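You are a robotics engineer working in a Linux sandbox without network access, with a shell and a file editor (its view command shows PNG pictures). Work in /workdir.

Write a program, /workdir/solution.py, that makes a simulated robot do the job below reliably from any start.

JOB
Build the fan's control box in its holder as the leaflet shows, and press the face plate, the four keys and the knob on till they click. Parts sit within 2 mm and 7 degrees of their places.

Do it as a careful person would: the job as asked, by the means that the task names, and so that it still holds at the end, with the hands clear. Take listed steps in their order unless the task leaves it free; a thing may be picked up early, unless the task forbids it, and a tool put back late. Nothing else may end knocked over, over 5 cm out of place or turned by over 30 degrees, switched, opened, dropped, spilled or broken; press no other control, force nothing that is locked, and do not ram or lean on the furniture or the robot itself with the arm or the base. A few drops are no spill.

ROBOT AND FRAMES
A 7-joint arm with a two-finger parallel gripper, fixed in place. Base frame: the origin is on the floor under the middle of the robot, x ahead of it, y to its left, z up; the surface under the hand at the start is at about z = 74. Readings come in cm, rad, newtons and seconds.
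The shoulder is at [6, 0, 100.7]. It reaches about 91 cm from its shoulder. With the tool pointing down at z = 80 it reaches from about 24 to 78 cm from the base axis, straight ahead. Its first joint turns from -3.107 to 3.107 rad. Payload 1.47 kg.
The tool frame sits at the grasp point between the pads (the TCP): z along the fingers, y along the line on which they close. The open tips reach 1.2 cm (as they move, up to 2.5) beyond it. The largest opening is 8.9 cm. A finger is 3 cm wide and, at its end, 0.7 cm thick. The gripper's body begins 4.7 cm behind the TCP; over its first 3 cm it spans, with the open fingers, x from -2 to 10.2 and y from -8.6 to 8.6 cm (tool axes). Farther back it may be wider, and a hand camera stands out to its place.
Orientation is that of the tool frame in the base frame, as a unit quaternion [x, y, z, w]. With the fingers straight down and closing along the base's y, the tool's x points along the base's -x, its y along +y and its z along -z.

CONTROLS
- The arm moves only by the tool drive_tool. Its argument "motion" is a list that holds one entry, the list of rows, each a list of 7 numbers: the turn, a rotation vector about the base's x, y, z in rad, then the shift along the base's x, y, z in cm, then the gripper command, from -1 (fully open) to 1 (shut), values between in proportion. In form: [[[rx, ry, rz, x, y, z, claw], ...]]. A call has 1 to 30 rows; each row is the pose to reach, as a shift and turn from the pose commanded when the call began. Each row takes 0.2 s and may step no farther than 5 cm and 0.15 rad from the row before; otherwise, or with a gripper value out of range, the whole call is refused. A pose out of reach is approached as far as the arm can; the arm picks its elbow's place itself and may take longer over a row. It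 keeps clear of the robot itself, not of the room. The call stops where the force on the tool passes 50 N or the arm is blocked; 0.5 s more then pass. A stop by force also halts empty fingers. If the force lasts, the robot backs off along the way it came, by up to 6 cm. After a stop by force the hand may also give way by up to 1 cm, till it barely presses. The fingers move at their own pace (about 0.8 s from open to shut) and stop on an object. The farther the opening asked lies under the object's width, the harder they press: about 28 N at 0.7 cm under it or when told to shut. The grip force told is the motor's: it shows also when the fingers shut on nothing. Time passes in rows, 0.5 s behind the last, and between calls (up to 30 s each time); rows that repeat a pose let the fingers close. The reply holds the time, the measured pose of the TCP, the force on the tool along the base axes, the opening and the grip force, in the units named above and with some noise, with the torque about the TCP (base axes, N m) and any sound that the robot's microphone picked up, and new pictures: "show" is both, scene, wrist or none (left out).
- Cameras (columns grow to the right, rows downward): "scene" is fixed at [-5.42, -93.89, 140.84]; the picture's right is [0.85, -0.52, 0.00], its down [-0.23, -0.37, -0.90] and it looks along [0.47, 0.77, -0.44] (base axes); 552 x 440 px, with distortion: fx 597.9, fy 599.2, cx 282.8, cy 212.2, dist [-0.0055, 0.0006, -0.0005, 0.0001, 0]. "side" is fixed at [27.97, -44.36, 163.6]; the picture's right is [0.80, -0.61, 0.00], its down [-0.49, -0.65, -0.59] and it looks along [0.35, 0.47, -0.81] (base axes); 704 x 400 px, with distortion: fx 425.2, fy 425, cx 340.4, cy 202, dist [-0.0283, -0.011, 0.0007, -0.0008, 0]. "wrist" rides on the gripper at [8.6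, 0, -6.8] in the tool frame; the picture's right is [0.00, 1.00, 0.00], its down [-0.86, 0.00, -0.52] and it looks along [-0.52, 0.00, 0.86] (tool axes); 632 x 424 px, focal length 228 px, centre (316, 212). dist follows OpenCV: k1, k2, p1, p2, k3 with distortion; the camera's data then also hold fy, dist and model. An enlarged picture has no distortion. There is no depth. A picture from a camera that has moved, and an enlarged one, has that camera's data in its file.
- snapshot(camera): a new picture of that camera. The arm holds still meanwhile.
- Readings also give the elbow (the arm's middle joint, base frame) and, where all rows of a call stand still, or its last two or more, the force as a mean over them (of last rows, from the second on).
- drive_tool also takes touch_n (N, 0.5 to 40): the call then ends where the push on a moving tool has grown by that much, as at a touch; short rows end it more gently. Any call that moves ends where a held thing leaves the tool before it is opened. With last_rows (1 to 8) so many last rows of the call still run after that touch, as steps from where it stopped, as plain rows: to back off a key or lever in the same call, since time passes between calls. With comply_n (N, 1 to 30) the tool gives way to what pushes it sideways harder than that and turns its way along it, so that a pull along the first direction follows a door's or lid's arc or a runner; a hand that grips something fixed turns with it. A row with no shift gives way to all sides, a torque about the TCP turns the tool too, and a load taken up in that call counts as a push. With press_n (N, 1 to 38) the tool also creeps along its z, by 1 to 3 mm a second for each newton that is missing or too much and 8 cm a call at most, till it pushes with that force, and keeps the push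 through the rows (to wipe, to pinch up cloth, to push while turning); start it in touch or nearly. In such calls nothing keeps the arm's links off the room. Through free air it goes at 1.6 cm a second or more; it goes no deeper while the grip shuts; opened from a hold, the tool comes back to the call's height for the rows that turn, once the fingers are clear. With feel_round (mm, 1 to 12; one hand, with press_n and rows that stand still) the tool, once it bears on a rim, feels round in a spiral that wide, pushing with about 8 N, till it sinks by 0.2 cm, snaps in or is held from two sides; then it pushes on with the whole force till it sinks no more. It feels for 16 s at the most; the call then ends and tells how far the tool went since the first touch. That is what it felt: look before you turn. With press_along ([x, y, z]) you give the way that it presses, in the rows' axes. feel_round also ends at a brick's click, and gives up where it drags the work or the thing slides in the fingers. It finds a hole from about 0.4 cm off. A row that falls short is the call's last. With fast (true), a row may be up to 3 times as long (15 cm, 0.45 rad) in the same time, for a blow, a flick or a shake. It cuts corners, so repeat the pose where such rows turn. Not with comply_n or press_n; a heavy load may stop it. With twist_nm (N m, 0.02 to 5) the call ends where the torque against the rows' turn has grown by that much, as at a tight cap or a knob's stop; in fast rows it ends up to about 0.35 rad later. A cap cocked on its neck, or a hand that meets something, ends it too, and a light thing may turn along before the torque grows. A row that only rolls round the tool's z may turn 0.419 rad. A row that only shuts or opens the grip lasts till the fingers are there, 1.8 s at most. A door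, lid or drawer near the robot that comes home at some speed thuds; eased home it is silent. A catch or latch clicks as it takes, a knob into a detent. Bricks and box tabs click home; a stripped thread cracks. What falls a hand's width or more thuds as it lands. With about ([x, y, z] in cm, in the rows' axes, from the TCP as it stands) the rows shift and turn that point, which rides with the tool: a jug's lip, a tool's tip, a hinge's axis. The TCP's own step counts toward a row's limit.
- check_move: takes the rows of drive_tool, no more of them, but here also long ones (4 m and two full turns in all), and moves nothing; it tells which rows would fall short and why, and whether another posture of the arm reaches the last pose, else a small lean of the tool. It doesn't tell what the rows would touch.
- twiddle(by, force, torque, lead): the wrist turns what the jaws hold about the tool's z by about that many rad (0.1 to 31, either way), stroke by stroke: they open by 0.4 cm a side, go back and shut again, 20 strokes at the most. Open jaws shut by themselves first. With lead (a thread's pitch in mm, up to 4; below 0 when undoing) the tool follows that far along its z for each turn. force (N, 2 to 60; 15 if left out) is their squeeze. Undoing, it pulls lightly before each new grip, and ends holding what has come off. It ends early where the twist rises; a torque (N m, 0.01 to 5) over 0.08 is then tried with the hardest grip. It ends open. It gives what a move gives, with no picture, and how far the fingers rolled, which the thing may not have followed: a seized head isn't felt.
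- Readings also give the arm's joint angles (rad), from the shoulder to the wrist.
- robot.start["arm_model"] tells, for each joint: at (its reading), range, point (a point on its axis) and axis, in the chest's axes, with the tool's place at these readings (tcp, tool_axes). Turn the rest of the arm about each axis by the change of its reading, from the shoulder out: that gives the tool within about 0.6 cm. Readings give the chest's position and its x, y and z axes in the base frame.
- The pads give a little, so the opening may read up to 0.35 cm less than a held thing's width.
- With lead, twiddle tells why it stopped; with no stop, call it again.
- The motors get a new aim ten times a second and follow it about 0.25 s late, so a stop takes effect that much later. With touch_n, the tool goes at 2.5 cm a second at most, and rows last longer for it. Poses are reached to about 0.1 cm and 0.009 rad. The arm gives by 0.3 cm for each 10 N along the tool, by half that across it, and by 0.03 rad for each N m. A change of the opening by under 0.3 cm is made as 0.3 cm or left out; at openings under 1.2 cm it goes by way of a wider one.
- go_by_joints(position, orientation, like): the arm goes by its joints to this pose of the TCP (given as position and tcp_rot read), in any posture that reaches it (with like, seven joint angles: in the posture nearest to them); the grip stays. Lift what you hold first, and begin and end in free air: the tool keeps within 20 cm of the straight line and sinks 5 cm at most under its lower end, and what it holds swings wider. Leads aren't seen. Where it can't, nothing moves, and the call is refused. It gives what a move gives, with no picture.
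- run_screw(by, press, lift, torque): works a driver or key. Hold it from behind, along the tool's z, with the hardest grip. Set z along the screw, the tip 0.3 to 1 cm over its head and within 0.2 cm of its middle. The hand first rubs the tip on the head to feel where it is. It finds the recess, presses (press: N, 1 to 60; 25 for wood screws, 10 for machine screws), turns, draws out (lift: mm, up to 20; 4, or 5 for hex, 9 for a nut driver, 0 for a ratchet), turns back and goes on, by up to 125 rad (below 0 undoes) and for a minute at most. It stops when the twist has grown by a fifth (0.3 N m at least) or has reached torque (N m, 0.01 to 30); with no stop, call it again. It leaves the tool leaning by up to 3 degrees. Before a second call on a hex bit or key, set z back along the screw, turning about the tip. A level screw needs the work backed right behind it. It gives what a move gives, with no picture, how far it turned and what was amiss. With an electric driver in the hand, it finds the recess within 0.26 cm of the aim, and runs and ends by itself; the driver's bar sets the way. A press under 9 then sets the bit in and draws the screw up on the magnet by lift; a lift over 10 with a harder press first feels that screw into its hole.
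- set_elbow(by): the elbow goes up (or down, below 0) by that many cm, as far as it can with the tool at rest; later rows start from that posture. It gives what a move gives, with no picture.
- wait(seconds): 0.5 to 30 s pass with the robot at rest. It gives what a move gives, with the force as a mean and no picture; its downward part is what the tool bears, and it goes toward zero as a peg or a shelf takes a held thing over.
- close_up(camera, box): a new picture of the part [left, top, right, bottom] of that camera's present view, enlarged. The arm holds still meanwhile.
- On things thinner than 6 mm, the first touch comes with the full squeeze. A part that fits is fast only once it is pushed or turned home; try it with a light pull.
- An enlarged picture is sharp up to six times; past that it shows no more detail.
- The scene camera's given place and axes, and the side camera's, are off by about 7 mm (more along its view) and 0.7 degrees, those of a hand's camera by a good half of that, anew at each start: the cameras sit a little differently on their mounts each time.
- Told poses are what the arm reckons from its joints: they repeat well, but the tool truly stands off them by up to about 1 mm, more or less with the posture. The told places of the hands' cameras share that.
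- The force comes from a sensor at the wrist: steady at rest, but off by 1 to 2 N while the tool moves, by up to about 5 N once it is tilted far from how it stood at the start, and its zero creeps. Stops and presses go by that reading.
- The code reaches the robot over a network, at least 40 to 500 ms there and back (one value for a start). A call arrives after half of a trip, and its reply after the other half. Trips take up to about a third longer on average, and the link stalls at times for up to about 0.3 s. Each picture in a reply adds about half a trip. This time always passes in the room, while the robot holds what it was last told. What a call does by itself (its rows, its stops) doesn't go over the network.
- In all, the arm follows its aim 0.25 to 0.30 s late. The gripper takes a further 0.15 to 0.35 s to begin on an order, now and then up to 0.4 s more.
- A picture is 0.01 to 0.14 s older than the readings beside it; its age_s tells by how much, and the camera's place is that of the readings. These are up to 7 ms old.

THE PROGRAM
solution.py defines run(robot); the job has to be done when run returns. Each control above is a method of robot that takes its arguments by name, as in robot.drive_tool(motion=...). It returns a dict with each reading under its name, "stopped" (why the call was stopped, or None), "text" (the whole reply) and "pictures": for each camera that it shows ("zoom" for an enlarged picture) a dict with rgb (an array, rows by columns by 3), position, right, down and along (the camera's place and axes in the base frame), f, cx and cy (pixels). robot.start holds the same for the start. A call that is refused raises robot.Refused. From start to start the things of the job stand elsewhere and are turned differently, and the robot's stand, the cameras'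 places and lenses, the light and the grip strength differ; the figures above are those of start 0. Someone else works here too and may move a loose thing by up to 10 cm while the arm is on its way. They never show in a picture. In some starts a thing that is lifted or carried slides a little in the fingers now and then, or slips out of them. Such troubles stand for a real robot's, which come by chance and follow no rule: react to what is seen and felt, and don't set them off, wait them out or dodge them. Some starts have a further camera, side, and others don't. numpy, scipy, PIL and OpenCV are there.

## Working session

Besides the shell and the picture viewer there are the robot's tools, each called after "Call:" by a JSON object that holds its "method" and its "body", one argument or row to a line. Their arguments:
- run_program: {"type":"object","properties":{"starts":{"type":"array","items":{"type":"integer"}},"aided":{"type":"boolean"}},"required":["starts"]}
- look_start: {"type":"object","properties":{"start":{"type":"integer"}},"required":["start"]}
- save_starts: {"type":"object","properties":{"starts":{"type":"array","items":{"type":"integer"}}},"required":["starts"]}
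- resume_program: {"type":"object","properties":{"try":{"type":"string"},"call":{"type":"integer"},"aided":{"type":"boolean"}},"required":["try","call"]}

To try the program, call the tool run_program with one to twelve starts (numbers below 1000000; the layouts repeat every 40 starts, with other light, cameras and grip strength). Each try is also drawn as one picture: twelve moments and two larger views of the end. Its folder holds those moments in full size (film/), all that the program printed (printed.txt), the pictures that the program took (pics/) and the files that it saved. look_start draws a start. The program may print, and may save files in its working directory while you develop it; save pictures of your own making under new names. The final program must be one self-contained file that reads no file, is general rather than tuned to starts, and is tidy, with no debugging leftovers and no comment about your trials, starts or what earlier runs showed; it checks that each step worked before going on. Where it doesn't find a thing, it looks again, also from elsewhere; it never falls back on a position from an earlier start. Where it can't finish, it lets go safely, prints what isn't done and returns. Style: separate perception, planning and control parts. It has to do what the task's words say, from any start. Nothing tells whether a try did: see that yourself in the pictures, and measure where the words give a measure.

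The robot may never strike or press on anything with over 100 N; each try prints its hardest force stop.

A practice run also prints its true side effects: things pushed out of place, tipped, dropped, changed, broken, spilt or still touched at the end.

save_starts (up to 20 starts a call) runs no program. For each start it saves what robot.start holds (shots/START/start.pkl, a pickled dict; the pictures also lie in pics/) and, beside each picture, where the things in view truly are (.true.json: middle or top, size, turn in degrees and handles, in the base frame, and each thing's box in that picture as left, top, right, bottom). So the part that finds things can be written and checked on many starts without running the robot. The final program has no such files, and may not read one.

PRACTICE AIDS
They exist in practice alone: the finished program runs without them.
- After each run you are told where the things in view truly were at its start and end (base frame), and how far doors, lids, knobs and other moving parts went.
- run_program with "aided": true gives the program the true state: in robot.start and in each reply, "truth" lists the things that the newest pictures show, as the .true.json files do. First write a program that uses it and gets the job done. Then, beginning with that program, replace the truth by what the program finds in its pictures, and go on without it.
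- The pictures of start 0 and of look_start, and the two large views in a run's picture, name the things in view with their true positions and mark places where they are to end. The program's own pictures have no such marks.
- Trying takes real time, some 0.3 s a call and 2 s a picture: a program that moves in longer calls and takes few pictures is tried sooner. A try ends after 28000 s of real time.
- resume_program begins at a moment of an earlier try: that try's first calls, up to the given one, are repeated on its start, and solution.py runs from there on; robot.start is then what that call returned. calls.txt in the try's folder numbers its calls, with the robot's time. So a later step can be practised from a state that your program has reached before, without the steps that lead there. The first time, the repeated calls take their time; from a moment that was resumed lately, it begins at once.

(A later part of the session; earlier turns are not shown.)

```bash
cd /workdir; cat src/50_control.py src/60_job.py | head -330
```

```text
# ======================================================================================
# Control
# ======================================================================================

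class Slipped(Setback):
    """What was held has left the fingers."""


class FellShort(Setback):
    """The arm's posture didn't let it reach a pose."""


class Arm:
    """Drives the tool and keeps its latest readings."""

    def __init__(self, robot):
        self.robot = robot
        self.reply = robot.start
        self.aim = self.pose    # the commanded pose, from which rows count
        self.claw = self.claw_for(self.gap)
        self.held = None        # the opening on what is held
        self.snaps = 0          # how many have been heard

    @staticmethod
    def claw_for(gap):
        return float(np.clip(1 - 2 * gap / WIDEST, -1, 1))

    @property
    def pose(self):
        pose = shift(*self.reply['position'])
        pose[:3, :3] = Rotation.from_quat(self.reply['tcp_rot']).as_matrix()
        return pose

    @property
    def gap(self):
        return max(self.reply['finger_gap'], 0.0)

    @property
    def wound(self):
        """Whether the upper arm or the forearm has rolled far round."""
        joints = self.reply['joint angles']
        return abs(joints[2]) > 1.0 or abs(joints[4]) > 1.7

    def listen(self, reply):
        self.snaps += any(line.startswith('heard') and 'snap' in line for line in reply['text'].splitlines())

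    def take(self, reply):
        self.reply = reply
        self.aim = self.pose
        self.listen(reply)
        if self.held and (self.gap < 0.5 * self.held or 'left the tool' in (reply['stopped'] or '')):
            self.held = None
            raise Slipped('it slipped out of the fingers')

    def drive(self, poses, **options):
        """One call through the poses.  Tells whether it ran to its end."""
        rows = [[*rotation_of(pose @ inv(self.aim)), *(pose[:3, 3] - self.aim[:3, 3]), self.claw] for pose in poses]
        self.take(self.robot.drive_tool(motion=[np.array(rows).tolist()], **options))
        if self.reply['stopped']:
            return False
        miss = inv(self.pose) @ poses[-1]
        if 'out of reach' in self.reply['text'] and np.linalg.norm([*miss[:3, 3], *10 * rotation_of(miss)]) > 0.2:
            raise FellShort('the arm could not reach')
        if np.linalg.norm(self.reply['force']) > 4 and np.linalg.norm(miss[:3, 3]) > 0.1:
            self.aim = poses[-1]     # the arm is bent by a push
        return True

    def move(self, *goals, step=3.8, **options):
        """Goes through the goals in straight lines.  Tells whether nothing stopped it."""
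        poses = [pose for start, goal in zip((self.aim, *goals), goals) for pose in between(start, goal, step)]
        poses += [goals[-1]] * 2     # the arm settles meanwhile
        return all(self.drive(poses[first:first + 28], **options) for first in range(0, len(poses), 28))

    def unwind(self, pose):
        """Goes by the joints to a pose in free air, with the elbow up and the wrist straight."""
        self.take(self.robot.go_by_joints(position=pose[:3, 3].tolist(),
                                          orientation=Rotation.from_matrix(pose[:3, :3]).as_quat().tolist(),
                                          like=[float(bearing(pose[:3, 3])), -0.2, 0.0, 2.1, 0.0, 1.2, 0.0]))

    def rise(self, height, step=1.5):
        return self.move(shift(z=height) @ self.pose, step=step)

    def feel_to(self, goal, force, step=0.3):
        """Goes towards the goal till it touches something.  Tells whether it did."""
        return not self.move(goal, step=step, touch_n=force)

    def open_to(self, gap):
        self.claw, self.held = self.claw_for(gap), None
        self.drive([self.aim])

    def shut(self):
        self.open_to(0.0)


# ======================================================================================
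# The job
# ======================================================================================

TABLE_Z = 74.0      # about; the close views of the holder correct it
# Where to try a part that doesn't go in, in the tool's x and y: first along the pads, where the hold is least sure.
INSERT_OFFSETS = ((0, 0), (0.2, 0), (-0.2, 0), (0, 0.17), (0, -0.17), (0.18, 0.17), (-0.18, -0.17), (0.18, -0.17),
                  (-0.18, 0.17))
NARROW = 0.6        # the opening with which the fingers hide least


class Worker:
    """Gets the hand about among the things on the table."""

    def __init__(self, robot):
        self.arm = Arm(robot)
        self.eyes = Eyes(robot, self.arm)
        self.scene = Scene(TABLE_Z)
        self.load = None        # the thing in the hand
        self.hold = None        # its pose in the tool frame

    def follow_route(self, goal):
        bulk = hand_shape(round(self.arm.gap, 1)).body[::3]
        if self.load:
            bulk = np.concatenate([bulk, apply(self.hold, self.load.shape.corners)])
        *way, _ = plan_route(self.scene, self.arm.pose, goal, bulk, self.load)
        if not self.arm.move(*way, step=2.5 if self.load else 3.8):
            raise Setback('the arm was stopped on its way')
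        if way[-1][2, 3] - goal[2, 3] > 0.01 and self.arm.feel_to(goal, 5, 0.5):
            self.arm.move(way[-1])
            raise Setback('something is in the way')

    def unwind(self):
        with suppress(FellShort):
            self.follow_route(home(self.arm.pose))
        self.arm.unwind(home(self.arm.pose))

    def travel(self, goal):
        """Takes the hand over everything to the goal.  The last leg, downward, is by feel."""
        if self.arm.wound and not self.load:
            self.unwind()
        try:
            self.follow_route(goal)
        except FellShort:
            self.unwind()
            self.follow_route(goal)


class Finder(Worker):
    """Finds the things on the table, and finds them again when they have moved."""

    def __init__(self, robot):
        super().__init__(robot)
        self.table = None       # the table's colour

    def overview(self):
        """Wide pictures of the whole table."""
        views = []
        way = 1 if self.arm.pose[1, 3] < 0 else -1
        for radius, bearings in ((42, (-42, -10, 22, 54)), (68, (52, 30, 8, -14, -36))):
            for angle in np.array(bearings[::way]) * DEG:
                self.travel(overlook(self.scene, radius, angle, 28))
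                views.append(self.eyes.wide())
        return views

    def views_round(self, point):
        """Wide pictures of the table round a point."""
        views = []
        for aside in (-9, 0, 9):
            radius = np.clip(level_distance(point, SHOULDER) - abs(aside) / 2, 40, 68)
            self.travel(overlook(self.scene, radius, bearing(point) + aside / radius, 24))
            views.append(self.eyes.wide())
        return views

    def calibrate(self, guess):
        """Finds the holder exactly, and with it how the camera sits and how high the table is."""
        holder = Thing('holder', 'wood')
        views, poses = [], []
        spot = guess[:3, 3]
        for twist, lean, height, back in ((0, 12, 24, 0), (-90, 12, 24, 0), (0, 0, 18, -8), (90, 12, 24, 0),
                                          (0, 35, 25, 7)):
            eye = spot + height * UP - back * outward(spot)
            self.travel(camera_pose(eye, bearing(spot) + np.pi + twist * DEG, lean * DEG))
            view = self.eyes.zoom(apply(guess, holder.shape.corners), 2.0)
            fit = sight_holder(view, guess)
            if fit.support > 0.7:
                views.append(view)
                poses.append(fit.pose)
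        if len(views) < 3:
            return None
        fingers = []
        for gap in (4.4, NARROW):
            self.arm.open_to(gap)
            fingers.append(self.eyes.zoom(apply(self.arm.pose, corners((-1.6, -3.6, -1.5), (1.6, 3.6, 2.5)))))
        mount, fit = calibrate(views, poses, fingers)
        if fit.support < 0.65:
            return None
        pose = fit.pose
        self.eyes.mount, self.scene.table_z = mount, pose[2, 3]
        if pose[:3, 1] @ outward(spot) < 0:
            pose = pose @ turn(z=np.pi)
        holder.pose, holder.exact = pose, True
        return holder

    def look_at(self, points, margin, asides=(0,)):
        """An enlarged picture of some points, from above them or from the first of the asides that will do."""
        spot = points.mean(0)
        above = np.r_[spot[:2], self.scene.table_z + 18.5 + 0.3 * np.linalg.norm(np.ptp(points, axis=0))]
        eyes = [above + aside - back * outward(spot) for back in (0, 4, 8, 14) for aside in asides]
        self.travel(plan_look(self.scene, spot, eyes, self.arm.gap))
        return self.eyes.zoom(points, margin)

    def study(self, thing, guess, span=3.0):
        """Looks from three sides for the thing in any pose near a place.  Tells how surely it is there, from 0 to 1."""
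        thing.pose, thing.exact, thing.racked = None, False, False
        spot, floor = apply(guess, thing.shape.middle), self.scene.table_z
        spot[2] = floor + 1.2
        points = apply(shift(*spot) @ turn(z=yaw_of(guess)), corners(-thing.shape.size / 2, thing.shape.size / 2))
        views, maps = [], []
        for angle in np.array([180, 60, -60]) * DEG:
            views.append(self.look_at(points, span + 1.2, [6.5 * turn(z=bearing(spot) + angle)[:3, 0]]))
            maps.append(evidence(views[-1], thing, self.scene.standing(), self.table))
            outlines = Outlines(thing.shape, views, maps, spot, span, floor)
            if not len(outlines.centres):
                return 0.0
        fit = recognise_fallen(thing, outlines, self.scene)
        if not fit or fit.strength < 0.45 or not colour_fits(thing, fit.pose, views[0], tints(views[0], self.table)):
            return 0.0
        thing.pose, thing.exact = fit.pose, True
        return fit.strength

    def inspect(self, thing, guess, span=1.0):
        """Takes a close look for the thing the right way up at a place.  Tells how surely it is there, from 0 to 1."""
        thing.pose, thing.exact, thing.racked = None, False, False
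        rough = replace(thing, pose=guess)
        view = self.look_at(rough.corners, span + 0.7)
        guesses = [pose for height in self.scene.rest_heights(thing)
                   for pose in turned_guesses(thing, thing.shape.laid(UP, rough.centre, height, yaw_of(guess)))]
        fit = recognise(thing, guesses, view, self.scene.hiding(rough), span, tints(view, self.table))
        if fit is None:
            return 0.0
        sure = 0.5 if thing.kind in FIXTURES else 0.78 if self.scene.touching(replace(thing, pose=fit.pose)) else 0.65
        if fit.support > sure and fit.strength > 0.5 and self.scene.possible(thing, fit.pose):
            thing.pose, thing.exact = fit.pose, True
            return fit.strength
        return 0.0 if thing.kind in FIXTURES else self.study(thing, fit.pose, 1.5)

    def find(self, thing, guesses, look):
        """Looks at one guessed place after another till it is sure of the thing; else takes the likeliest."""
        found = []
        for guess in guesses:
            with suppress(Setback):
                if sureness := look(thing, guess):
                    misled = sum(level_distance(pose[:3, 3], thing.pose[:3, 3]) < 1.5 for pose in thing.lost_at)
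                    found.append((sureness - 0.08 * misled, thing.pose))
                    if found[-1][0] > 0.64:
                        break
        thing.pose, thing.exact = max(found, key=lambda entry: entry[0], default=(0, None))[1], bool(found)
        return thing.exact

    def find_racks(self, survey):
        """Finds the two racks, and the contacts and the rail that stand in one of them."""
        rack, spare = Thing('contact rack', 'wood'), Thing('spare rack', 'wood')
        places = [pose for _, pose in survey.patches('rack', 1.3, 19, 2.8, 2)]
        metal = survey.layer('orange', 2.0) + survey.layer('yellow', 2.0)
        places.sort(key=lambda pose: -metal[survey.footprint(rack.shape, pose, 0)].mean())
        for thing, guess in zip((rack, spare), places):
            self.scene.things.append(thing)
            if not self.inspect(thing, guess, 1.5):
                thing.pose = guess
            survey.claim(thing.shape, thing.pose, 0.6)
        if rack.pose is None:
            raise Stuck('the rack of the contacts was not found')
        copper = survey.layer('orange', 2.0) - survey.layer('yellow', 2.0)
        if (copper * apply(inv(rack.pose), survey.grid)[..., 0])[survey.footprint(rack.shape, rack.pose, 0)].sum() > 0:
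            rack.pose = rack.pose @ turn(z=np.pi)
        for kind, tint, x in [('contact', 'orange', x) for x in RACK_CONTACT_X] + [('rail', 'yellow', RACK_RAIL_X)]:
            self.scene.things.append(Thing(kind, tint, rack.pose @ shift(x, 0, RACK_FLOOR), exact=True, racked=True))

    def take_stock(self, parts):
        """Finds the leaflet, the holder, the racks and the parts."""
        self.arm.unwind(home(self.arm.pose))
        self.arm.open_to(NARROW)
        views = self.overview()
        self.table = table_colour(views)
        survey = Survey(views, self.table, self.scene.table_z)
        leaflet = Thing('leaflet', 'paper', survey.leaflet())
        self.scene.things.append(leaflet)
        holder = next(filter(None, map(self.calibrate, survey.candidates(Thing('holder', 'wood')))), None)
        if holder is None:
            raise Stuck('the holder was not found')
        self.scene.things.append(holder)
        for view in views:
            view.mount = self.eyes.mount
        leaflet.pose = Survey(views, self.table, self.scene.table_z).leaflet()
        survey = Survey(views, self.table, self.scene.table_z, leaflet.pose)
        self.scene.top = survey.top
        survey.claim(holder.shape, holder.pose, 0.0)
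        self.find_racks(survey)
        for thing in sorted(parts, key=lambda thing: -np.prod(thing.shape.size[:2])):
            self.scene.things.append(thing)
            if self.find(thing, survey.candidates(thing), self.inspect):
                survey.claim(thing.shape, thing.pose)
        block, bar = Thing('block', 'wood'), self.scene.the('bar')
        self.scene.things.append(block)
        raised = bar.exact and bar.shape.bottom(bar.pose) > self.scene.table_z + 0.6
        if not self.find(block, survey.candidates(block), self.inspect) and raised:
            block.pose = block.shape.laid(UP, bar.centre, self.scene.table_z, yaw_of(bar.pose))
        if any(thing.pose is None for thing in parts):
            self.search(views, holder.centre)

    def look_again(self, thing):
        """Makes sure of a thing that may have moved or toppled.  Tells whether it is still about there."""
        guess = thing.pose
        return tilt_of(guess) < 2 * DEG and self.inspect(thing, guess) or self.study(thing, guess)

    def recheck(self, views, near):
        """Takes a close look at those loose things near a point that wide pictures don't show where they were."""
        for thing in self.scene.loose():
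            if thing.pose is not None and not thing.racked and level_distance(thing.centre, near) < 14 + thing.radius:
                if assess(thing.shape, thing.pose, views, self.scene.hiding(thing)).strength < 0.55:
                    self.look_again(thing)

    def leads(self, thing, survey, near):
        """Where a missing thing may be: where it was last, on the open table, or on and among the others."""
        yield from thing.lost_at[-1:]
        tried = []
        for in_the_open in (True, False):
            survey.free = survey.top.copy()
            for other in self.scene.standing(thing):
                if in_the_open or other.tint == thing.tint or other.kind == 'leaflet':
                    survey.claim(other.shape, other.pose, None if in_the_open and other.kind != 'leaflet' else 0.4)
            for pose in survey.fallen(thing, near, 0.5 * in_the_open):
                if all(level_distance(pose[:3, 3], other[:3, 3]) > 1.5 for other in tried):
```

```bash
cd /workdir; cat src/50_control.py src/60_job.py | tail -n +331
```

```text
                    tried.append(pose)
                    yield pose

    def search(self, views, near):
        """Looks for the missing things, with the help of wide pictures."""
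        survey = Survey(views, self.table, self.scene.table_z, self.scene.the('leaflet').pose)
        for thing in sorted(self.scene.loose(), key=lambda thing: -thing.radius):
            if thing.pose is None:
                self.find(thing, self.leads(thing, survey, near), self.study)


class Handler(Finder):
    """Picks parts up and sets them down."""

    def __init__(self, robot):
        super().__init__(robot)
        self.grasp = None       # how the load is held

    def look_over(self, thing, goal):
        """Two pictures of the thing with the hand turned as for the grasp.  Tells whether it is still there."""
        high, near = plan_look_over(self.scene, thing, goal, self.arm.gap)
        self.travel(high)
        others = self.scene.hiding(thing)
        above = self.eyes.zoom(thing.corners, 0.8)
        rough = scan(thing.visible, [thing.pose], [above], 0.2 if thing.racked else 0.35, others, 0.05)[0]
        fit = refine(thing.visible, rough, [above], FLAT, others)
        if fit.support < 0.45:
            return False
        thing.pose = fit.pose
        self.travel(near)
        fit = pinpoint(thing, [above, self.eyes.zoom(thing.corners, 0.8)], others, self.scene.rest_heights(thing))
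        thing.pose = fit.pose
        return fit.support > 0.4

    def lower_round(self, thing, grasp):
        """Brings the open fingers down round the thing.  Tells whether they got there."""
        goal = thing.pose @ grasp.tool
        self.arm.move(lifted(goal, self.arm.pose[2, 3] - goal[2, 3]))
        shut, opened = (apply(goal, hand_shape(round(gap, 1)).body)[:, 2].min() for gap in (grasp.width, self.arm.gap))
        if shut > self.scene.table_z + 0.12:
            return not self.arm.feel_to(goal, 3) or self.arm.pose[2, 3] < goal[2, 3] + 0.25
        # A flat thing leaves no room for error, so the table is felt for.
        if self.arm.feel_to(lifted(goal, 0.5), 3):
            return False
        if self.arm.feel_to(lifted(goal, -0.6), 2, 0.1):
            self.arm.move(lifted(self.arm.pose, opened - shut + 0.04))
        return abs(self.arm.pose[2, 3] - goal[2, 3]) < 0.3

    def pick(self, thing, grasp):
        self.arm.open_to(grasp.opening)
        reached = self.look_over(thing, thing.pose @ grasp.tool) and self.lower_round(thing, grasp)
        if reached:
            self.arm.shut()
        if not reached or not 0.6 * thing.shape.size.min() < self.arm.gap < grasp.width + 0.3:
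            self.arm.open_to(grasp.opening)
            self.arm.move(lifted(self.arm.pose, 3), step=1.5)
            thing.lose(thing.pose)
            raise Setback(f'the {thing.name} is not where it was')
        view = self.eyes.zoom(thing.corners, 0.8)
        around = [(shape, inv(view.tool) @ pose) for shape, pose in self.scene.hiding(thing)]
        expected = squared_up(thing, inv(view.tool) @ thing.pose, inv(grasp.tool))
        self.hold = refine(thing.visible, expected, [view.in_hand()], GRIPPED, around).pose
        thing.racked = False
        self.load, self.grasp, self.arm.held = thing, grasp, self.arm.gap
        self.arm.rise(1.2, 0.4)

    def check_hold(self, widely, *also):
        """Follows a slide of the load in the fingers, in a picture that also shows further points."""
        thing = self.load
        thing.pose = self.arm.pose @ self.hold
        view = self.eyes.zoom(np.concatenate([thing.corners, *also]), 2.5 if also else 1.5)
        self.hold = follow_slide(thing.shape, self.hold, view, self.scene.hiding(thing), widely)
        thing.pose = self.arm.pose @ self.hold
        return view

    def release(self, spare):
        self.load.pose = self.load.right_way_up(self.arm.pose @ self.hold)
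        self.load = None
        self.arm.open_to(self.arm.gap + spare)

    def set_down(self, near, suits=None):
        """Stands the load on free table near a point, if possible in a pose that suits what comes next."""
        thing, grasp = self.load, self.grasp
        spots = list(islice(plan_set_down(self.scene, thing, self.hold, grasp, near), 20 if suits else 1))
        if not spots:
            raise Stuck(f'there is no room to put the {thing.name} down')
        spot = next((spot for spot in spots if suits and suits(*self.scene.supposing(thing, thing.right_way_up(spot)))),
                    spots[0])
        self.travel(shift(z=2.0) @ spot @ inv(self.hold))
        self.check_hold(True)
        self.arm.move(shift(z=2.0) @ spot @ inv(self.hold))
        self.arm.feel_to(shift(z=-0.8) @ spot @ inv(self.hold), 2, 0.12)
        self.release(1.2)
        thing.pose = resting(thing.pose, thing.shape, [self.scene.table_z])
        self.arm.move(lifted(self.arm.pose, max(3, np.ptp(thing.corners[:, 2]) + 1)), step=1.0)
        if not self.look_again(thing):
            raise Setback(f'the {thing.name} did not stay where it was put')

    def push(self, thing, gap, start, end):
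        """Pushes a part along with the fingers."""
        self.arm.open_to(gap)
        self.travel(start)
        self.arm.feel_to(end, 8, 0.4)
        thing.pose = shift(*(self.arm.pose - start)[:3, 3]) @ thing.pose
        self.arm.move(shift(*(0.4 * unit((start - end)[:3, 3]))) @ self.arm.pose)
        self.arm.rise(3)
        self.arm.open_to(NARROW)
        if not self.study(thing, thing.pose):
            raise Setback(f'the {thing.name} did not go where it was pushed')

    def rearrange(self, thing, step):
        """Rights a part, or moves it or what is in its way, so that it can be grasped for its step."""
        now = turns_left(thing, face_of(thing.pose))
        for turns in range(now + 1):
            if grasp := plan_any_grasp(self.scene, thing, turns):
                self.pick(thing, grasp)
                self.set_down(thing.centre, lambda scene, moved: plan_any_grasp(scene, moved, turns - 1) if turns
                              else plan_grasp(scene, moved, step))
                return
        for other in self.scene.loose():
            if other is thing or other.pose is None or other.racked or np.linalg.norm(other.centre - thing.centre) > 16:
                continue
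            grasp = plan_any_grasp(self.scene, other, turns_left(other, face_of(other.pose)))
            if grasp and plan_any_grasp(self.scene.supposing(other, None)[0], thing, now):
                self.pick(other, grasp)
                self.set_down(other.centre + 15 * unit(other.centre - thing.centre))
                return
        if not (stroke := plan_push(self.scene, thing)):
            raise Stuck(f'the {thing.name} cannot be grasped where it lies')
        self.push(thing, *stroke)


class Builder(Handler):
    """Puts the parts into the box."""

    def seat(self, step):
        return self.scene.the(step.base).pose @ step.seat

    def locate_base(self, step, view, part):
        """Measures anew where the thing that takes the part is."""
        base = self.scene.the(step.base)
        others = [(other.shape, other.pose) for other in self.scene.standing(base) if other.built_in or other is part]
        rough = scan(base.shape, [base.pose], [view], 0.25, others, 0.04)[0]
        fit = refine(base.shape, rough, [view], FLAT, others, 0.1)
        if fit.support > 0.4:
            base.pose = fit.pose

    def insert(self, step):
        """Lines the load up over its seat and lets it down into it by feel."""
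        thing, across = self.load, self.scene.the(step.base).pose[:3, 1]

        def goal(height):
            return shift(z=height) @ self.seat(step) @ turn(z=self.grasp.seat_turn) @ inv(self.hold)

        high = goal(self.scene.table_z + CRUISE + 0.5 - self.seat(step)[2, 3])
        # The hold is checked beside the holder, where the camera has plain table behind the load.
        beyond = across @ (self.arm.pose - high)[:3, 3] > 0 and across @ high[:3, 0] < 0.5
        self.travel(shift(*((7 if beyond and reachable(shift(*(7 * across)) @ high) else -7) * across)) @ high)
        seated = apply(self.seat(step), thing.shape.corners)
        if step.kind == 'plate':    # from there on it hides the holder
            self.locate_base(step, self.check_hold(True, seated), thing)
        else:
            self.check_hold(True)
        self.travel(goal(step.entry + 0.6))
        for offset in INSERT_OFFSETS:
            view = self.check_hold(False, seated)
            if step.kind != 'plate':
                self.locate_base(step, view, thing)
            points, aside = apply(self.hold, thing.shape.corners), shift(*offset)
            for _ in range(2):
                self.arm.move(goal(step.entry + 0.3) @ aside)
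                if np.abs(apply(self.arm.pose, points) - apply(goal(0) @ aside, points))[:, :2].max() < 0.07:
                    break
            self.arm.feel_to(goal(-0.35) @ aside, 6, 0.15)
            if self.arm.pose[2, 3] - goal(0)[2, 3] < (step.entry + 0.2 if step.kind == 'knob' else 0.35):
                self.release(0.6)
                self.arm.rise(step.entry + 3)
                return
            self.arm.move(goal(step.entry + 0.6), step=1.0)
        raise Setback(f'the {thing.name} does not go in')

    def press(self, step, thing):
        """Presses a part with the shut fingers, harder and harder, till it clicks."""
        self.arm.shut()
        spot, yaw = ((-0.6, 2.1), 0) if step.kind == 'plate' else ((0, 0), -np.pi / 2)
        goal = self.seat(step) @ shift(*spot, thing.shape.size[2] + tip_reach(0)) @ turn(z=yaw) @ TOOL_DOWN
        self.travel(shift(z=1.4 if step.kind == 'knob' else 0.8) @ goal)
        heard = self.arm.snaps
        for force in (12, 24, 34, 40):
            # The arm gives outward under a push from below, so the stroke leans inward.
            self.arm.feel_to(shift(*(-3.2 * (UP + 0.1 * outward(goal[:3, 3])))) @ goal, force, 0.15)
            self.arm.move(shift(z=0.5) @ goal, step=1.5)
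            if self.arm.snaps > heard:
                self.arm.rise(3)
                return
        raise Stuck(f'the {thing.name} did not click')

    def in_seat(self, step, thing, slack):
        """Whether two pictures out of three, from different sides, show the thing in its seat or up to slack above."""
        base = self.scene.the(step.base)
        within = inv(base.pose) @ thing.pose
        aside = 9 * self.arm.pose[:3, 1]
        votes = []
        for asides in (None, [0], [aside, -aside]):
            view = self.look_at(thing.corners, 2.5, asides) if asides else self.eyes.zoom(thing.corners, 2.5)
            self.locate_base(step, view, thing)
            thing.pose = base.pose @ within
            votes.append(sits_at(thing, view, self.scene.hiding(thing), slack))
            if votes.count(votes[-1]) == 2:
                return votes[-1]

    def advance(self, step, parts):
        """Does the next thing towards a step.  Tells whether the step is done."""
        thing, grasp = next(((thing, grasp) for thing in parts if (grasp := plan_grasp(self.scene, thing, step))),
                            (parts[0], None))
        if grasp is None:
            self.rearrange(thing, step)
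            return False
        self.pick(thing, grasp)
        heard = self.arm.snaps
        try:
            self.insert(step)
        except Slipped:
            if level_distance((self.arm.pose @ self.hold)[:3, 3], self.seat(step)[:3, 3]) > 0.5:
                raise
            self.load = None
        thing.pose = self.seat(step) @ turn(z=grasp.seat_turn)
        loose = step.snaps and self.arm.snaps == heard
        if not self.in_seat(step, thing, step.entry if loose else 0.0):
            thing.lose(thing.pose)
            raise Setback(f'the {thing.name} is not in its place')
        thing.built_in = True
        if loose:
            self.press(step, thing)
        return True

    def build_in(self, step):
        """Does one step of the leaflet; after a setback it looks round and tries again."""
        parts = [thing for thing in self.scene.loose() if (thing.kind, thing.tint) == (step.kind, step.tint)]
        upset, trouble = None, 'it took too many tries'
        for _ in range(12):
            try:
                if self.load:
                    self.set_down(self.arm.pose[:3, 3])
                if upset is not None:
                    self.arm.open_to(NARROW)
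                    views = self.views_round(upset)
                    self.recheck(views, upset)
                    self.search(views, upset)
                if all(thing.pose is None for thing in parts):
                    self.arm.open_to(NARROW)
                    self.search(self.overview(), self.seat(step)[:3, 3] if upset is None else upset)
                upset, known = None, [thing for thing in parts if thing.pose is not None]
                if not known:
                    raise Stuck(f'the {parts[0].name} was not found')
                if self.advance(step, known):
                    return
            except Setback as setback:
                upset, trouble = self.arm.pose[:3, 3] if upset is None else upset, str(setback)
                if self.load and not self.arm.held:
                    self.load.lose(self.arm.pose @ self.hold)
                    self.load = None
        raise Stuck(trouble)

    def withdraw(self):
        """Puts down whatever is held and takes the hand away."""
        with suppress(Stuck, Setback):
            if self.load:
                self.set_down(self.arm.pose[:3, 3])
        self.follow_route(home(self.arm.pose))


def run(robot):
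    builder, steps = Builder(robot), leaflet_steps()
    try:
        builder.take_stock([Thing(step.kind, step.tint) for step in steps if step.kind not in RACKED])
        while steps:
            builder.build_in(steps[0])
            steps.pop(0)
    except (Stuck, Setback, robot.Refused) as trouble:
        print(f'Stopped, as {trouble}.  Not built in:', ', '.join(Thing(step.kind, step.tint).name for step in steps))
    with suppress(Stuck, Setback, robot.Refused):
        builder.withdraw()
```

```bash
cd /workdir; cat src/35_recognising.py; cat dev/debug.py dev/tpush.py dev/ev.sh dev/f.sh dev/build.sh
```

```text
# ======================================================================================
# Perception: close looks
# ======================================================================================

def colour_fits(thing, pose, view, maps):
    """Whether the picture, by its maps of tints, shows the thing's colour where the pose puts it."""
    outside = np.ones(view.rgb.shape[:2], np.float32)
    for low, high in thing.shape.bounds:
        low = low + 2.1 * UP * (thing.kind == 'lamp' and low[2] == 0)     # only its upper end is orange
        cover(outside, view, apply(pose, corners(low + 0.05, high - 0.05)))
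    inside = (outside == 0) & (Survey.open_part(view, None) > 0)
    if not inside.any():
        return False
    if thing.kind == 'key':
        # Glare washes out a key's top, but its rim keeps the colour.
        shares = {tint: maps[tint][inside].mean() for tint in ('red', 'yellow', 'blue')}
        shares['white'] = min(0.08, 0.5 * maps['white'][inside].mean())
        return max(shares, key=shares.get) == thing.tint and shares[thing.tint] > 0.05
    if thing.kind == 'lamp':
        return maps['orange'][inside].mean() > 0.1
    return maps['table'][inside].mean() < 0.45


def turned_guesses(thing, guess):
    """The poses to try for a thing that the survey has placed roughly."""
    period = thing.symmetry
    if period == 0:
        yaws = [0.0]
    elif thing.shape.size[0] < 5:
        yaws = np.arange(0, period, 7.5 * DEG)
    else:
        yaws = np.add.outer(np.arange(0, period - 0.1, np.pi), np.arange(-4, 5) * 1.5 * DEG).ravel()
    return [spun(guess, yaw, thing.shape.middle) for yaw in yaws]


def recognise(thing, guesses, view, others, span, maps):
    """The best level fit of the thing to one picture, from guesses that are good to within span, or None."""
    poses = scan(thing.shape, guesses, [view], span, others)[:4]
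    if thing.symmetry > np.pi:
        poses += [spun(pose, np.pi, thing.shape.middle) for pose in poses[:2]]
    fits = sorted((refine(thing.shape, pose, [view], FLAT, others, 0.2) for pose in poses), key=lambda fit: -fit.strength)
    return next((fit for fit in fits if fit.strength > 0.25 and colour_fits(thing, fit.pose, view, maps)), None)


def reconcile(shape, pose, first, second, others):
    """Carries a fit to a first picture over to a second, and takes out the arm's own error between the two."""
    ray = apply(pose, shape.middle) - first.camera[:3, 3]
    aside = unit(np.cross(ray, (second.camera - first.camera)[:3, 3]))
    steps = lattice(np.arange(-5, 6) * 0.04, np.arange(-5, 6) * 0.03, [0.0])
    moves = steps @ np.array([ray / ray[2], aside, UP])
    best = (rate(shape, pose, moves, [second], others, 0.03) - 0.3 * np.abs(steps[:, 1])).argmax()
    first.told = shift(*(steps[best, 1] * aside)) @ first.told
    return shift(*moves[best]) @ pose


def evidence(view, thing, known, table):
    """Per pixel, from 1 to -1: whether it shows the thing, or else the table or one of the known things."""
    maps = tints(view, table)

    def looks_like(what):
        return np.max([maps[tint] for tint in (what.tint, *SHEENS.get(what.kind, ()))], 0)

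    tinted = looks_like(thing)
    own, backdrop, leaflet = np.maximum(0.7 * maps['any'], tinted), maps['table'], None
    for other in known:
        if other.kind == 'leaflet':
            leaflet = other.pose
            continue
        clear = np.ones(own.shape, np.float32)
        for low, high in other.shape.bounds:
            cover(clear, view, apply(other.pose, corners(low - 0.15, high + 0.15)))
        if not clear.all():
            own = np.where(clear, own, tinted)
            backdrop = np.maximum(backdrop, (1 - clear) * looks_like(other))
    return ((own - backdrop) * Survey.open_part(view, leaflet)).astype(np.float32)


class Outlines:
    """Finds a part in any pose by laying its outline on maps of evidence from several sides."""

    def __init__(self, shape, views, maps, spot, span, floor):
        self.shape, self.views, self.floor = shape, views, floor
        self.grain = max(0.08, np.linalg.norm(shape.size) / 70)
        self.scales = [self.grain / view.pixel_size(spot) for view in views]
        self.maps = [cv2.resize(picture, None, fx=1 / scale, fy=1 / scale, interpolation=cv2.INTER_AREA)
                     for picture, scale in zip(maps, self.scales)]
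        line = np.arange(-span, span, 1.2 * self.grain)
        self.centres = lattice(spot[0] + line, spot[1] + line, floor + np.arange(0.15, 6.5, 1.2 * self.grain))
        blurred = [cv2.GaussianBlur(picture, (0, 0), 0.2 * shape.size.min() / self.grain + 1) for picture in self.maps]
        seen = np.mean([picture[cells] for picture, cells in zip(blurred, self.locate())], 0)
        self.centres = self.centres[seen > 0.1]
        self.cells = self.locate()

    def locate(self):
        """Where the centres show in each map."""
        return [tuple(np.clip((view.project(self.centres) + 0.5) / scale, 0, np.array(picture.shape[::-1]) - 1)
                      .astype(int).T[::-1]) for view, scale, picture in zip(self.views, self.scales, self.maps)]

    def best_place(self, rotation, near):
        """For the part so turned: the most evidence that it covers (in square cm), the turn, and the centre for it."""
        offsets = rotation.apply((self.shape.corners - self.shape.middle) * (1 - 0.8 * self.grain / self.shape.size))
        covered = np.where(self.centres[:, 2] + offsets[:, 2].min() < self.floor - 0.1, -np.inf, 0)
        for view, scale, picture, cells in zip(self.views, self.scales, self.maps, self.cells):
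            outline = (view.project(near + offsets) - view.project(near)) / scale
            half = np.abs(outline).max(0).astype(int) + 1
            kernel = np.zeros(2 * half[::-1] + 1, np.float32)
            cv2.fillConvexPoly(kernel, cv2.convexHull(((outline + half) * 16).astype(np.int32)), 1, shift=4)
            covered += cv2.filter2D(picture, -1, kernel, borderType=cv2.BORDER_CONSTANT)[cells]
        return covered.max() * self.grain ** 2 / len(self.views), rotation, self.centres[covered.argmax()]

    def distinct(self, tries, count):
        """The best tries whose boxes differ."""
        box, kept = corners(-self.shape.size / 2, self.shape.size / 2), []
        for entry in sorted(tries, key=lambda entry: -entry[0]):
            points = entry[1].apply(box) + entry[2]
            if all(np.linalg.norm(points[:, None] - other, axis=2).min(1).max() > 4 * self.grain for _, other in kept):
                kept.append((entry, points))
                if len(kept) == count:
                    break
        return [entry for entry, _ in kept]

    def poses(self):
        """The likeliest poses, each with the evidence that it covers."""
        if not len(self.centres):
            return []
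        dice = np.random.default_rng(0)
        level = [(turn(z=yaw) @ aligning(face, UP))[:3, :3] for face in np.eye(3) for yaw in np.arange(30) * 6 * DEG]
        turns = [*Rotation.from_matrix(level), *Rotation.from_quat(dice.normal(size=(900, 4)))]
        near = np.median(self.centres, 0)
        tries = [self.best_place(rotation, near) for rotation in turns]
        for count, spread in ((36, 9 * DEG), (20, 5 * DEG), (12, 2.5 * DEG)):
            tries = [max((self.best_place(Rotation.from_rotvec(step) * rotation, centre)
                          for step in [np.zeros(3), *dice.normal(0, spread, (14, 3))]), key=lambda entry: entry[0])
                     for _, rotation, centre in self.distinct(tries, count)]
        return [(covered, shift(*centre) @ turn(*rotation.as_rotvec()) @ shift(*-self.shape.middle))
                for covered, rotation, centre in self.distinct(tries, 6) if covered > 0]


def recognise_fallen(thing, outlines, scene):
    """The best fit of the thing in any pose to the views of the outlines, or None."""
    shape, views, rated = thing.shape, outlines.views, []
    tries = outlines.poses()
    for (covered, rough), flip in product(tries, FLIPS.get(thing.kind, (0 * UP, X))):
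        moved = replace(thing, pose=nudged(rough, np.r_[0, 0, 0, np.pi * rough[:3, :3] @ flip], shape.middle))
        others = scene.hiding(moved, thing)
        for reach in (3 * outlines.grain, 0.12):
            moved.pose = thing.right_way_up(refine(shape, moved.pose, views, FREE, others, reach).pose)
        may_lean = thing.kind == 'key' or scene.touching(moved, thing)
        options = [(-0.06 if may_lean else -0.3, moved.pose)]
        rest = resting(moved.pose, shape, scene.ledges(moved, thing))
        if slant_of(moved.pose) < 20 * DEG and abs(shape.bottom(rest) - shape.bottom(shape.levelled(moved.pose))) < 0.4:
            options.append((0.0, refine(shape, rest, views, LEVEL, others).pose))
        for bonus, pose in options:
            if scene.possible(thing, pose):
                fits = [refine(shape, pose, [view], ARM_ERROR, others, 0.08) for view in views]
                fit = Fit(pose, *np.mean([(fit.support, fit.strength, fit.detail) for fit in fits], 0))
                rated.append((fit.merit + bonus + covered / tries[0][0], fit))
    return max(rated, key=lambda entry: entry[0], default=(0, None))[1]


def sight_holder(view, guess):
    """The holder's pose in a picture whose camera may be off its told place by a centimetre or so."""
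    holder = SHAPES['holder']
    ray = guess[:3, 3] - view.camera[:3, 3]

    def guesses(pose, depths, yaws):
        return [shift(*(ray / ray[2] * depth)) @ pose @ turn(z=yaw * DEG) for depth, yaw in product(depths, yaws)]

    rough = scan(holder, guesses(guess, np.arange(-2, 2.1, 0.5), np.arange(-4, 4.1, 2)), [view], 2.6, step=0.2)[0]
    fits = []
    for pose in scan(holder, guesses(rough, np.arange(-1.5, 1.6, 0.25), (-1, 0, 1)), [view], 0.9, step=0.09)[:6]:
        for reach in (0.3, 0.15):
            fit = refine(holder, pose, [view], UNCALIBRATED, reach=reach)
            pose = fit.pose
        fits.append(fit)
    return max(fits, key=lambda fit: fit.strength)


def resting(pose, shape, heights):
    """The pose without its slant, on the nearest of the heights."""
    level = shape.levelled(pose)
    return shape.on(level, min(heights, key=lambda height: abs(height - shape.bottom(level))))


def pinpoint(thing, views, others, heights):
    """The exact pose from views that differ by a shift of the hand: at rest on one of the heights, or leaning."""
    shape = thing.visible
    loose = refine(shape, reconcile(shape, thing.pose, *views, others), views, FREE, others, 0.15)
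    level, rest = shape.levelled(loose.pose), resting(loose.pose, thing.shape, heights)
    flat = refine(shape, level, views, LEVEL, others, 0.1, rest)
    leaning = slant_of(loose.pose) > 1.5 * DEG or abs(level[2, 3] - rest[2, 3]) > 0.25
    return loose if leaning and loose.strength > flat.strength + 0.05 else flat


def squared_up(thing, found, planned):
    """A grasped thing's pose in the tool frame, given that the fingers centre it and turn it flush."""
    middle = thing.shape.middle
    x, _, z = apply(found, middle) - apply(planned, middle)
    return nudged(planned, np.array([x, 0, z, 0, rotation_of(found @ inv(planned))[1], 0]), middle)


def follow_slide(shape, hold, view, others, widely):
    """A held thing's pose in the tool frame: it may have sunk between the pads and turned about them."""
    others = [(other, inv(view.tool) @ pose) for other, pose in others]
    view = view.in_hand()
    pinch = np.clip(apply(inv(hold), (0, 0, tip_reach(view.gap) - 0.6)), shape.low, shape.high)
    rough = hold
    if widely:
        moves = lattice(np.arange(-8, 9) * 0.05, [0.0], np.arange(-8, 19) * 0.05)
        step = min(2 * DEG, 0.08 / np.linalg.norm(shape.corners - pinch, axis=1).max())
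        rated = []
        for pitch in np.arange(-round(14 * DEG / step), round(14 * DEG / step) + 1) * step:
            pose = nudged(hold, pitch * np.eye(6)[4], pinch)
            scores = rate(shape.creased(), pose, moves, [view], others, 0.05) - np.abs(moves) @ (0.25, 0, 0.1)
            rated.append((scores.max() - 0.3 * abs(pitch), shift(*moves[scores.argmax()]) @ pose))
        rough = max(rated, key=lambda entry: entry[0])[1]
    slid = refine(shape, rough, [view], SLID, others, 0.1, hold, pinch).pose
    # One camera hardly sees a move along its line of sight, so only a move across it counts as a slide.
    before, after = (view.project(apply(pose, shape.corners)) for pose in (hold, slid))
    return slid if np.abs(after - before).max() * view.pixel_size(apply(hold, pinch)) > 0.12 else hold


def sits_at(thing, view, others, slack):
    """Whether the picture shows the thing at its pose, or up to slack above that, rather than near there."""
    line = np.arange(-17, 18) * 0.04
    moves = lattice(line, line, np.arange(0, slack + 0.05, 0.1))
    off = np.linalg.norm(moves[:, :2], axis=1)
    best = (rate(thing.shape.creased(), thing.pose, moves, [view], others, 0.04) - 0.15 * off).argmax()
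    fit = refine(thing.shape, shift(*moves[best]) @ thing.pose, [view], LEVEL, others, 0.1)
    return off[best] < 0.21 and fit.support > 0.4


class Eyes:
    """Takes the wrist camera's pictures."""

    def __init__(self, robot, arm):
        self.robot, self.arm = robot, arm
        self.mount = np.eye(4)
        self.frame = self.view(robot.start, 'wrist').in_hand()

    def view(self, reply, name):
        self.arm.listen(reply)
        return View(reply['pictures'][name], self.arm.pose, self.arm.gap, self.mount)

    def wide(self):
        return self.view(self.robot.snapshot(camera='wrist'), 'wrist')

    def zoom(self, points, margin=0.5):
        """An enlarged picture that holds the points and margin (cm) round them."""
        local = apply(inv(self.arm.pose @ self.frame.told @ self.mount), points)
        spots, size = self.frame.pixels(local), self.frame.size
        border = margin * self.frame.f / max(local[:, 2].min(), 5)
        low, high = np.clip(spots.min(0) - border, 0, size), np.clip(spots.max(0) + border, 0, size)
        half = size / 2 * np.clip(((high - low) / size).max(), 1 / 6, 0.9)
        middle = np.clip((low + high) / 2, half, size - half)
        box = [int(round(value)) for value in (*(middle - half), *(middle + half))]
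        return self.view(self.robot.close_up(camera='wrist', box=box), 'zoom')


# ---------------------------------------------------------------- development hooks
import os, sys, time, traceback, pickle, base64, zlib
_LOG = open('log.txt', 'w')
_N = dict(call=0, pic=0)
def L(*a):
    print(f'[{_N["call"]}]', *a, file=_LOG); _LOG.flush()
def P(p):
    if abs(p[2, 2]) < 0.75 or p[2, 2] < 0: return f'({p[0,3]:.2f},{p[1,3]:.2f},{p[2,3]:.2f}| up{np.round(p[2,:3], 2)} z{np.round(p[:3,2], 2)})'
    r = rotation_of(p @ turn(z=-yaw_of(p))) / DEG
    return f'({p[0,3]:.3f},{p[1,3]:.3f},{p[2,3]:.3f}|{yaw_of(p)/DEG:.2f}' + (f' t{r[0]:.1f},{r[1]:.1f})' if np.abs(r).max() > .05 else ')')
def PH(p):
    return P(TOOL_DOWN @ p)
def _kind(shape):
    return next((k for k, s in [*SHAPES.items(), *RACKED.items()] if s is shape), 'hand')
class _Proxy:
    def __init__(s, r): s._r = r; s.start = r.start; s.Refused = r.Refused
    def __getattr__(s, n):
        f = getattr(s._r, n)
        def g(**k):
            _N['call'] += 1
            r = f(**k)
            _N['truth'] = r.get('truth') or _N.get('truth')
            if n in ('close_up', 'snapshot') and r.get('truth') and _N.get('job') and _N['job'].load:
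                j = _N['job']; T = r['truth']; T = T['things'] if isinstance(T, dict) else T
                want = apply(j.arm.pose @ j.hold, j.load.shape.middle)
                t = min(T, key=lambda t: np.linalg.norm(np.array(t['centre']) - want), default=None)
                if t and np.linalg.norm(np.array(t['centre']) - want) < 2 and j.load.kind in t['name']:
                    L('   TRUTH', t['name'], 'off(tool)', np.round(j.arm.pose[:3, :3].T @ (np.array(t['centre']) - want), 2), 'yaw', t['yaw'], 'tilt', t['tilt'])
            if n == 'go_by_joints': L('   UNWOUND', r['joint angles'])
            if n == 'drive_tool':
                if 'out of reach' in r['text']: L('   SHORT', r['joint angles'], [l for l in r['text'].splitlines() if 'out of reach' in l][0][:200])
                if r['stopped'] and 'touch' not in r['stopped'] and 'as much' not in r['stopped']: L('   STOP', r['text'][:900].replace('\n', ' | '))
                o = {a: b for a, b in k.items() if a != 'motion'}
                t = r['text']
                snd = [l for l in t.split('\n') if any(w in l.lower() for w in ('sound', 'click', 'thud', 'heard', 'micro'))]
                if o or r['stopped'] or snd or len(k['motion'][0]) <= 3:
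                    L('   drive', len(k['motion'][0]), o or '', r['position'], r['tcp_rot'] if len(k['motion'][0]) == 3 else '', 'F', r['force'], 'gap', r['finger_gap'], (r['stopped'] or '')[:200], *snd)
            return r
        return g
_vi = View.__init__
def _vinit(s, picture, tool, gap, mount):
    _vi(s, picture, tool, gap, mount); s.id = _N['call']; s.gap = gap; s.tool0 = tool
View.__init__ = _vinit
_FITS = []
_refine = refine
def refine(shape, pose, views, sigma, others=(), reach=0.15, expected=None, pivot=None):
    fit = _refine(shape, pose, views, sigma, others, reach, expected, pivot)
    hand = views[0].tool is not views[0].tool0
    _FITS.append(dict(n=len(_FITS), kind=_kind(shape), start=pose, pose=fit.pose, views=[(v.id, v.tool0, v.gap, v.mount) for v in views], hand=hand,
                      sigma=sigma, others=[(_kind(a), b) for a, b in others], reach=reach, expected=expected, support=fit.support, strength=fit.strength,
                      caller=sys._getframe(1).f_code.co_name))
    if _FITS[-1]['caller'] not in ('recognise', 'recognise_fallen', '<genexpr>', '<listcomp>', 'sight_holder', 'fingers'):
        L(f'  fit#{len(_FITS)-1} {_FITS[-1]["caller"]} {_kind(shape)} v{[v.id for v in views]}', (PH if hand else P)(fit.pose), f's{fit.support:.2f}/{fit.strength:.2f}')
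    return fit
_recognise = recognise
def recognise(thing, *a, **k):
    fit = _recognise(thing, *a, **k)
    if fit is None: L('  recognise None', f'last #{len(_FITS)-1}'); return
    n = next(f['n'] for f in _FITS[::-1] if f['pose'] is fit.pose)
    L(f'  fit#{n} recognise {thing.name}', P(fit.pose), f's{fit.support:.2f}/{fit.strength:.2f}')
    return fit
_fallen = recognise_fallen
def recognise_fallen(thing, outlines, scene):
    fit = _fallen(thing, outlines, scene)
    if fit is None: L('  fallen None', [v.id for v in outlines.views]); return
    _FITS.append(dict(_FITS[-1], n=len(_FITS), pose=fit.pose, views=[(v.id, v.tool0, v.gap, v.mount) for v in outlines.views], others=[(_kind(a), b) for a, b in scene.hiding(replace(thing, pose=fit.pose), thing)]))
    c = apply(fit.pose, thing.shape.middle); T = _N.get('truth') or []; T = T['things'] if isinstance(T, dict) else T
    t = min((t for t in T if thing.kind in t['name']), key=lambda t: np.linalg.norm(np.array(t['centre']) - c), default=None)
    L(f'  fit#{len(_FITS)-1} fallen {thing.name} c{np.round(c, 1)} up{np.round(fit.pose[2, :3], 2)} s{fit.strength:.2f}', t and f"true{np.round(np.array(t['centre']) - c, 1)} tilt {t['tilt']}")
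    return fit
import random
_drive = Arm.drive
def _dropping(arm, poses, **options):
    if not arm.held or _N.get('drop') is None or options: return _drive(arm, poses, **options)
    if _N['drop'] >= len(poses) - 1:
        _N['drop'] -= len(poses); return _drive(arm, poses, **options)
    k, _N['drop'] = max(_N['drop'], 0), None
    rows = [[*rotation_of(p @ inv(arm.aim)), *(p[:3, 3] - arm.aim[:3, 3]), arm.claw if i < k else arm.claw_for(arm.held + 0.9)] for i, p in enumerate(poses[:k + 4])]
    arm.held = None; arm.take(arm.robot.drive_tool(motion=[np.array(rows).tolist()])); L('   DROPPED', k, arm.reply['position'])
    raise Slipped('dropped on purpose')
Arm.drive = _dropping
_insert = Builder.insert
def insert(job, step):
    _N['drop'] = None
    if random.random() < globals().get('DROPS', {}).get(step.kind, 0) and _key(step) not in _N.setdefault('dropped', []):
        _N['drop'] = random.choice([0, 1, 2, 3, 4, 5, 6, 8, 10, 13, 16]); _N['dropped'].append(_key(step))
    return _insert(job, step)
Builder.insert = insert
_follow = follow_slide
def follow_slide(shape, hold, *a):
    r = _follow(shape, hold, *a)
    if r is not hold: L('   SLIDE', _kind(shape), np.round(apply(r, shape.middle) - apply(hold, shape.middle), 2), np.round(rotation_of(r @ inv(hold))[1] / DEG, 1))
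    return r
_sits = sits_at
def sits_at(thing, *a):
    r = _sits(thing, *a); L('   SEAT', thing.kind, r, np.round((_FITS[-1]['start'] - thing.pose)[:3, 3], 2), round(_FITS[-1]['support'], 2)); return r
def _show(a):
    if isinstance(a, (Thing,)): return a.name
    if isinstance(a, Step): return f'{a.tint} {a.kind} x{a.seat[0,3]}'
    if isinstance(a, Fit): return f'fit#{next(f["n"] for f in _FITS[::-1] if f["pose"] is a.pose)} {P(a.pose)} s{a.support:.2f}/{a.strength:.2f}'
    if isinstance(a, Grasp): return f'grasp{P(a.tool @ inv(TOOL_DOWN))} w{a.width:.1f} o{a.opening:.1f}' + ('' if isinstance(a.up, tuple) else f' up{np.round(a.up, 1)} {a.flush}')
    if isinstance(a, np.ndarray) and a.shape == (4, 4): return P(a if a[2, 2] > 0 else a @ inv(TOOL_DOWN))
    if isinstance(a, (int, float, str, bool, np.bool_, type(None))): return str(a)
    return ''
def _wrap(cls, name):
    f = getattr(cls, name)
    def g(s, *a, **k):
        L(name, *map(_show, a)); _N['job'] = s
        try:
            r = f(s, *a, **k)
        except Exception as e:
            L(' !', name, type(e).__name__, e)
            if name == 'build_in' and isinstance(e, Stuck) and a[0].kind not in ('case', 'plate'):
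                print('SKIP', a[0].kind, e)
                if s.load: s.set_down(s.arm.pose[:3, 3])
                _save(s, _STEPS.index(_key(a[0])) + 1)
                return
            raise
        if r is not None: L(' =', name, _show(r))
        if name == 'calibrate': L('mount', np.round(s.eyes.mount[:3, 3], 3), np.round(rotation_of(s.eyes.mount), 4), 'table', s.scene.table_z)
        if name in ('build_in', 'take_stock'): _save(s, name == 'build_in' and _STEPS.index(_key(a[0])) + 1 or 0)
        return r
    setattr(cls, name, g)
def _key(step): return (step.kind, step.tint, round(step.seat[0, 3], 2))
_STEPS = [_key(s) for s in leaflet_steps()]
def _save(job, k):
    st = dict(k=k, call=_N['call'], mount=job.eyes.mount, table=job.table, z=job.scene.table_z, claw=job.arm.claw, top=job.scene.top.astype(bool),
              things=[dict(t.__dict__) for t in job.scene.things])
    pickle.dump(st, open(f'state{k:02d}.pkl', 'wb')); L('STATE', k, 'call', _N['call'], 'cpu', round(time.process_time()), 't', job.arm.reply['time'], 'MB', __import__('resource').getrusage(0).ru_maxrss // 1024)
    if k == globals().get('STOP_AFTER'): raise KeyboardInterrupt
_QUIET = ('__init__', 'travel', 'follow_route', 'seat', 'sight', 'check_hold', 'locate_base', 'look_at', 'advance', 'release', 'leads', 'views_round')
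for _c in (Worker, Finder, Handler, Builder):
    for _n in [n for n, f in vars(_c).items() if callable(f) and n not in _QUIET and not isinstance(f, staticmethod)]: _wrap(_c, _n)
_run = run
def run(robot):
    np.set_printoptions(suppress=True, linewidth=200)
    if globals().get('RESUME'):
        st = pickle.loads(zlib.decompress(base64.b64decode(RESUME))); _N['call'] = st['call']
        if 'wrist' not in (robot.start.get('pictures') or {}):
            robot.start['pictures'] = robot.snapshot(camera='wrist')['pictures']; _N['call'] += 1
        def take_stock(job, parts):
            job.scene.top = st.get('top', np.ones((len(Survey.XS), len(Survey.YS))))
            job.eyes.mount, job.table, job.scene.table_z, job.arm.claw = st['mount'], st['table'], st['z'], st['claw']
            job.scene.things = [Thing(**t) for t in st['things']]
            if 'EXPERIMENT' in globals(): EXPERIMENT(job); raise KeyboardInterrupt
        Builder.take_stock = take_stock
        bi = Builder.build_in
        Builder.build_in = lambda job, step: bi(job, step) if _STEPS.index(_key(step)) >= st['k'] else None
    try:
        _run(_Proxy(robot))
    except KeyboardInterrupt:
        pass
    except Exception:
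        L(traceback.format_exc()); print(traceback.format_exc()[-100:])
    pickle.dump(_FITS, open('fits.pkl', 'wb'))
import sys,pickle,time; sys.path.insert(0,'dev')
from sol import *
np.set_printoptions(suppress=True,precision=2,linewidth=200)
st=pickle.load(open('runs/028_start7/state10.pkl','rb'))
sc=Scene(st['z']); sc.top=st['top']; sc.things=[Thing(**t) for t in st['things']]
thing=sc.the('rail')
for c in ((60.92,-21.42),(60.92,-17),(59.8,-14),(66.1,-21)):
    thing.pose=thing.shape.laid(Y,c,st['z'],np.pi/2); t0=time.time()
    g=[plan_any_grasp(sc,thing,k) is not None for k in range(3)]
    r=plan_push(sc,thing); print(c,g,r and (r[0],r[1][:3,3],r[1][:3,2],r[1][:3,0],r[2][:3,3]),round(time.time()-t0))
#!/bin/bash
# ev.sh RUNPREFIX : notable events per run
for d in /workdir/runs/$1*; do echo "== $(basename $d) $(grep STATE $d/log.txt | tail -1 | cut -d' ' -f2-)"
awk '/\] build_in /{step=$3" "$4" "$5} / ! |\] rearrange|fallen|DROPPED|\] push|STOP|SEAT [a-z]* False|SHORT|= find False|= inspect False|= in_seat False|Traceback/{l=$0; sub(/time: .*chest axes: [^|]*\|/,"",l); print substr(l,1,100)" <"step">"}' $d/log.txt | head -${2:-40}
grep TRUTH $d/log.txt | sed 's/\[ */[/g' | awk '{s=$0; sub(/.*off\(tool\) \[/,"",s); split(s,a,/[] ]+/); if (a[1]^2+a[2]^2+a[3]^2>0.03 || $NF>2) print}'
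done
f () 
{ 
    awk -v a=$2 -v b=$3 '{n=substr($1,2)+0} n>=a&&n<=b' runs/$1/log.txt | grep -vE "check_hold $" | sed -e 's/ stopped in row.*as much.*got/ TOUCH/' -e "s/{'touch_n': \([0-9.]*\)}/T\1/" -e 's/  */ /g' | cut -c1-${4:-150}
}
#!/bin/bash
# build.sh [dbg [STOP_AFTER|- [state.pkl]]]
cd /workdir; cat src/*.py > dev/sol.py; cp dev/sol.py solution.py
if [ "$1" == dbg ]; then cat dev/debug.py >> solution.py
  if [ -n "$2" ] && [ "$2" != - ]; then echo "STOP_AFTER = $2" >> solution.py; fi
  if [ -n "$3" ]; then python3 -c "
import sys,zlib,base64,pickle; b=open('$3','rb').read(); print('RESUME =',base64.b64encode(zlib.compress(b))); print('resume at call',pickle.loads(b)['call'],file=sys.stderr)" >> solution.py; fi
fi
python3 -m py_compile solution.py
```

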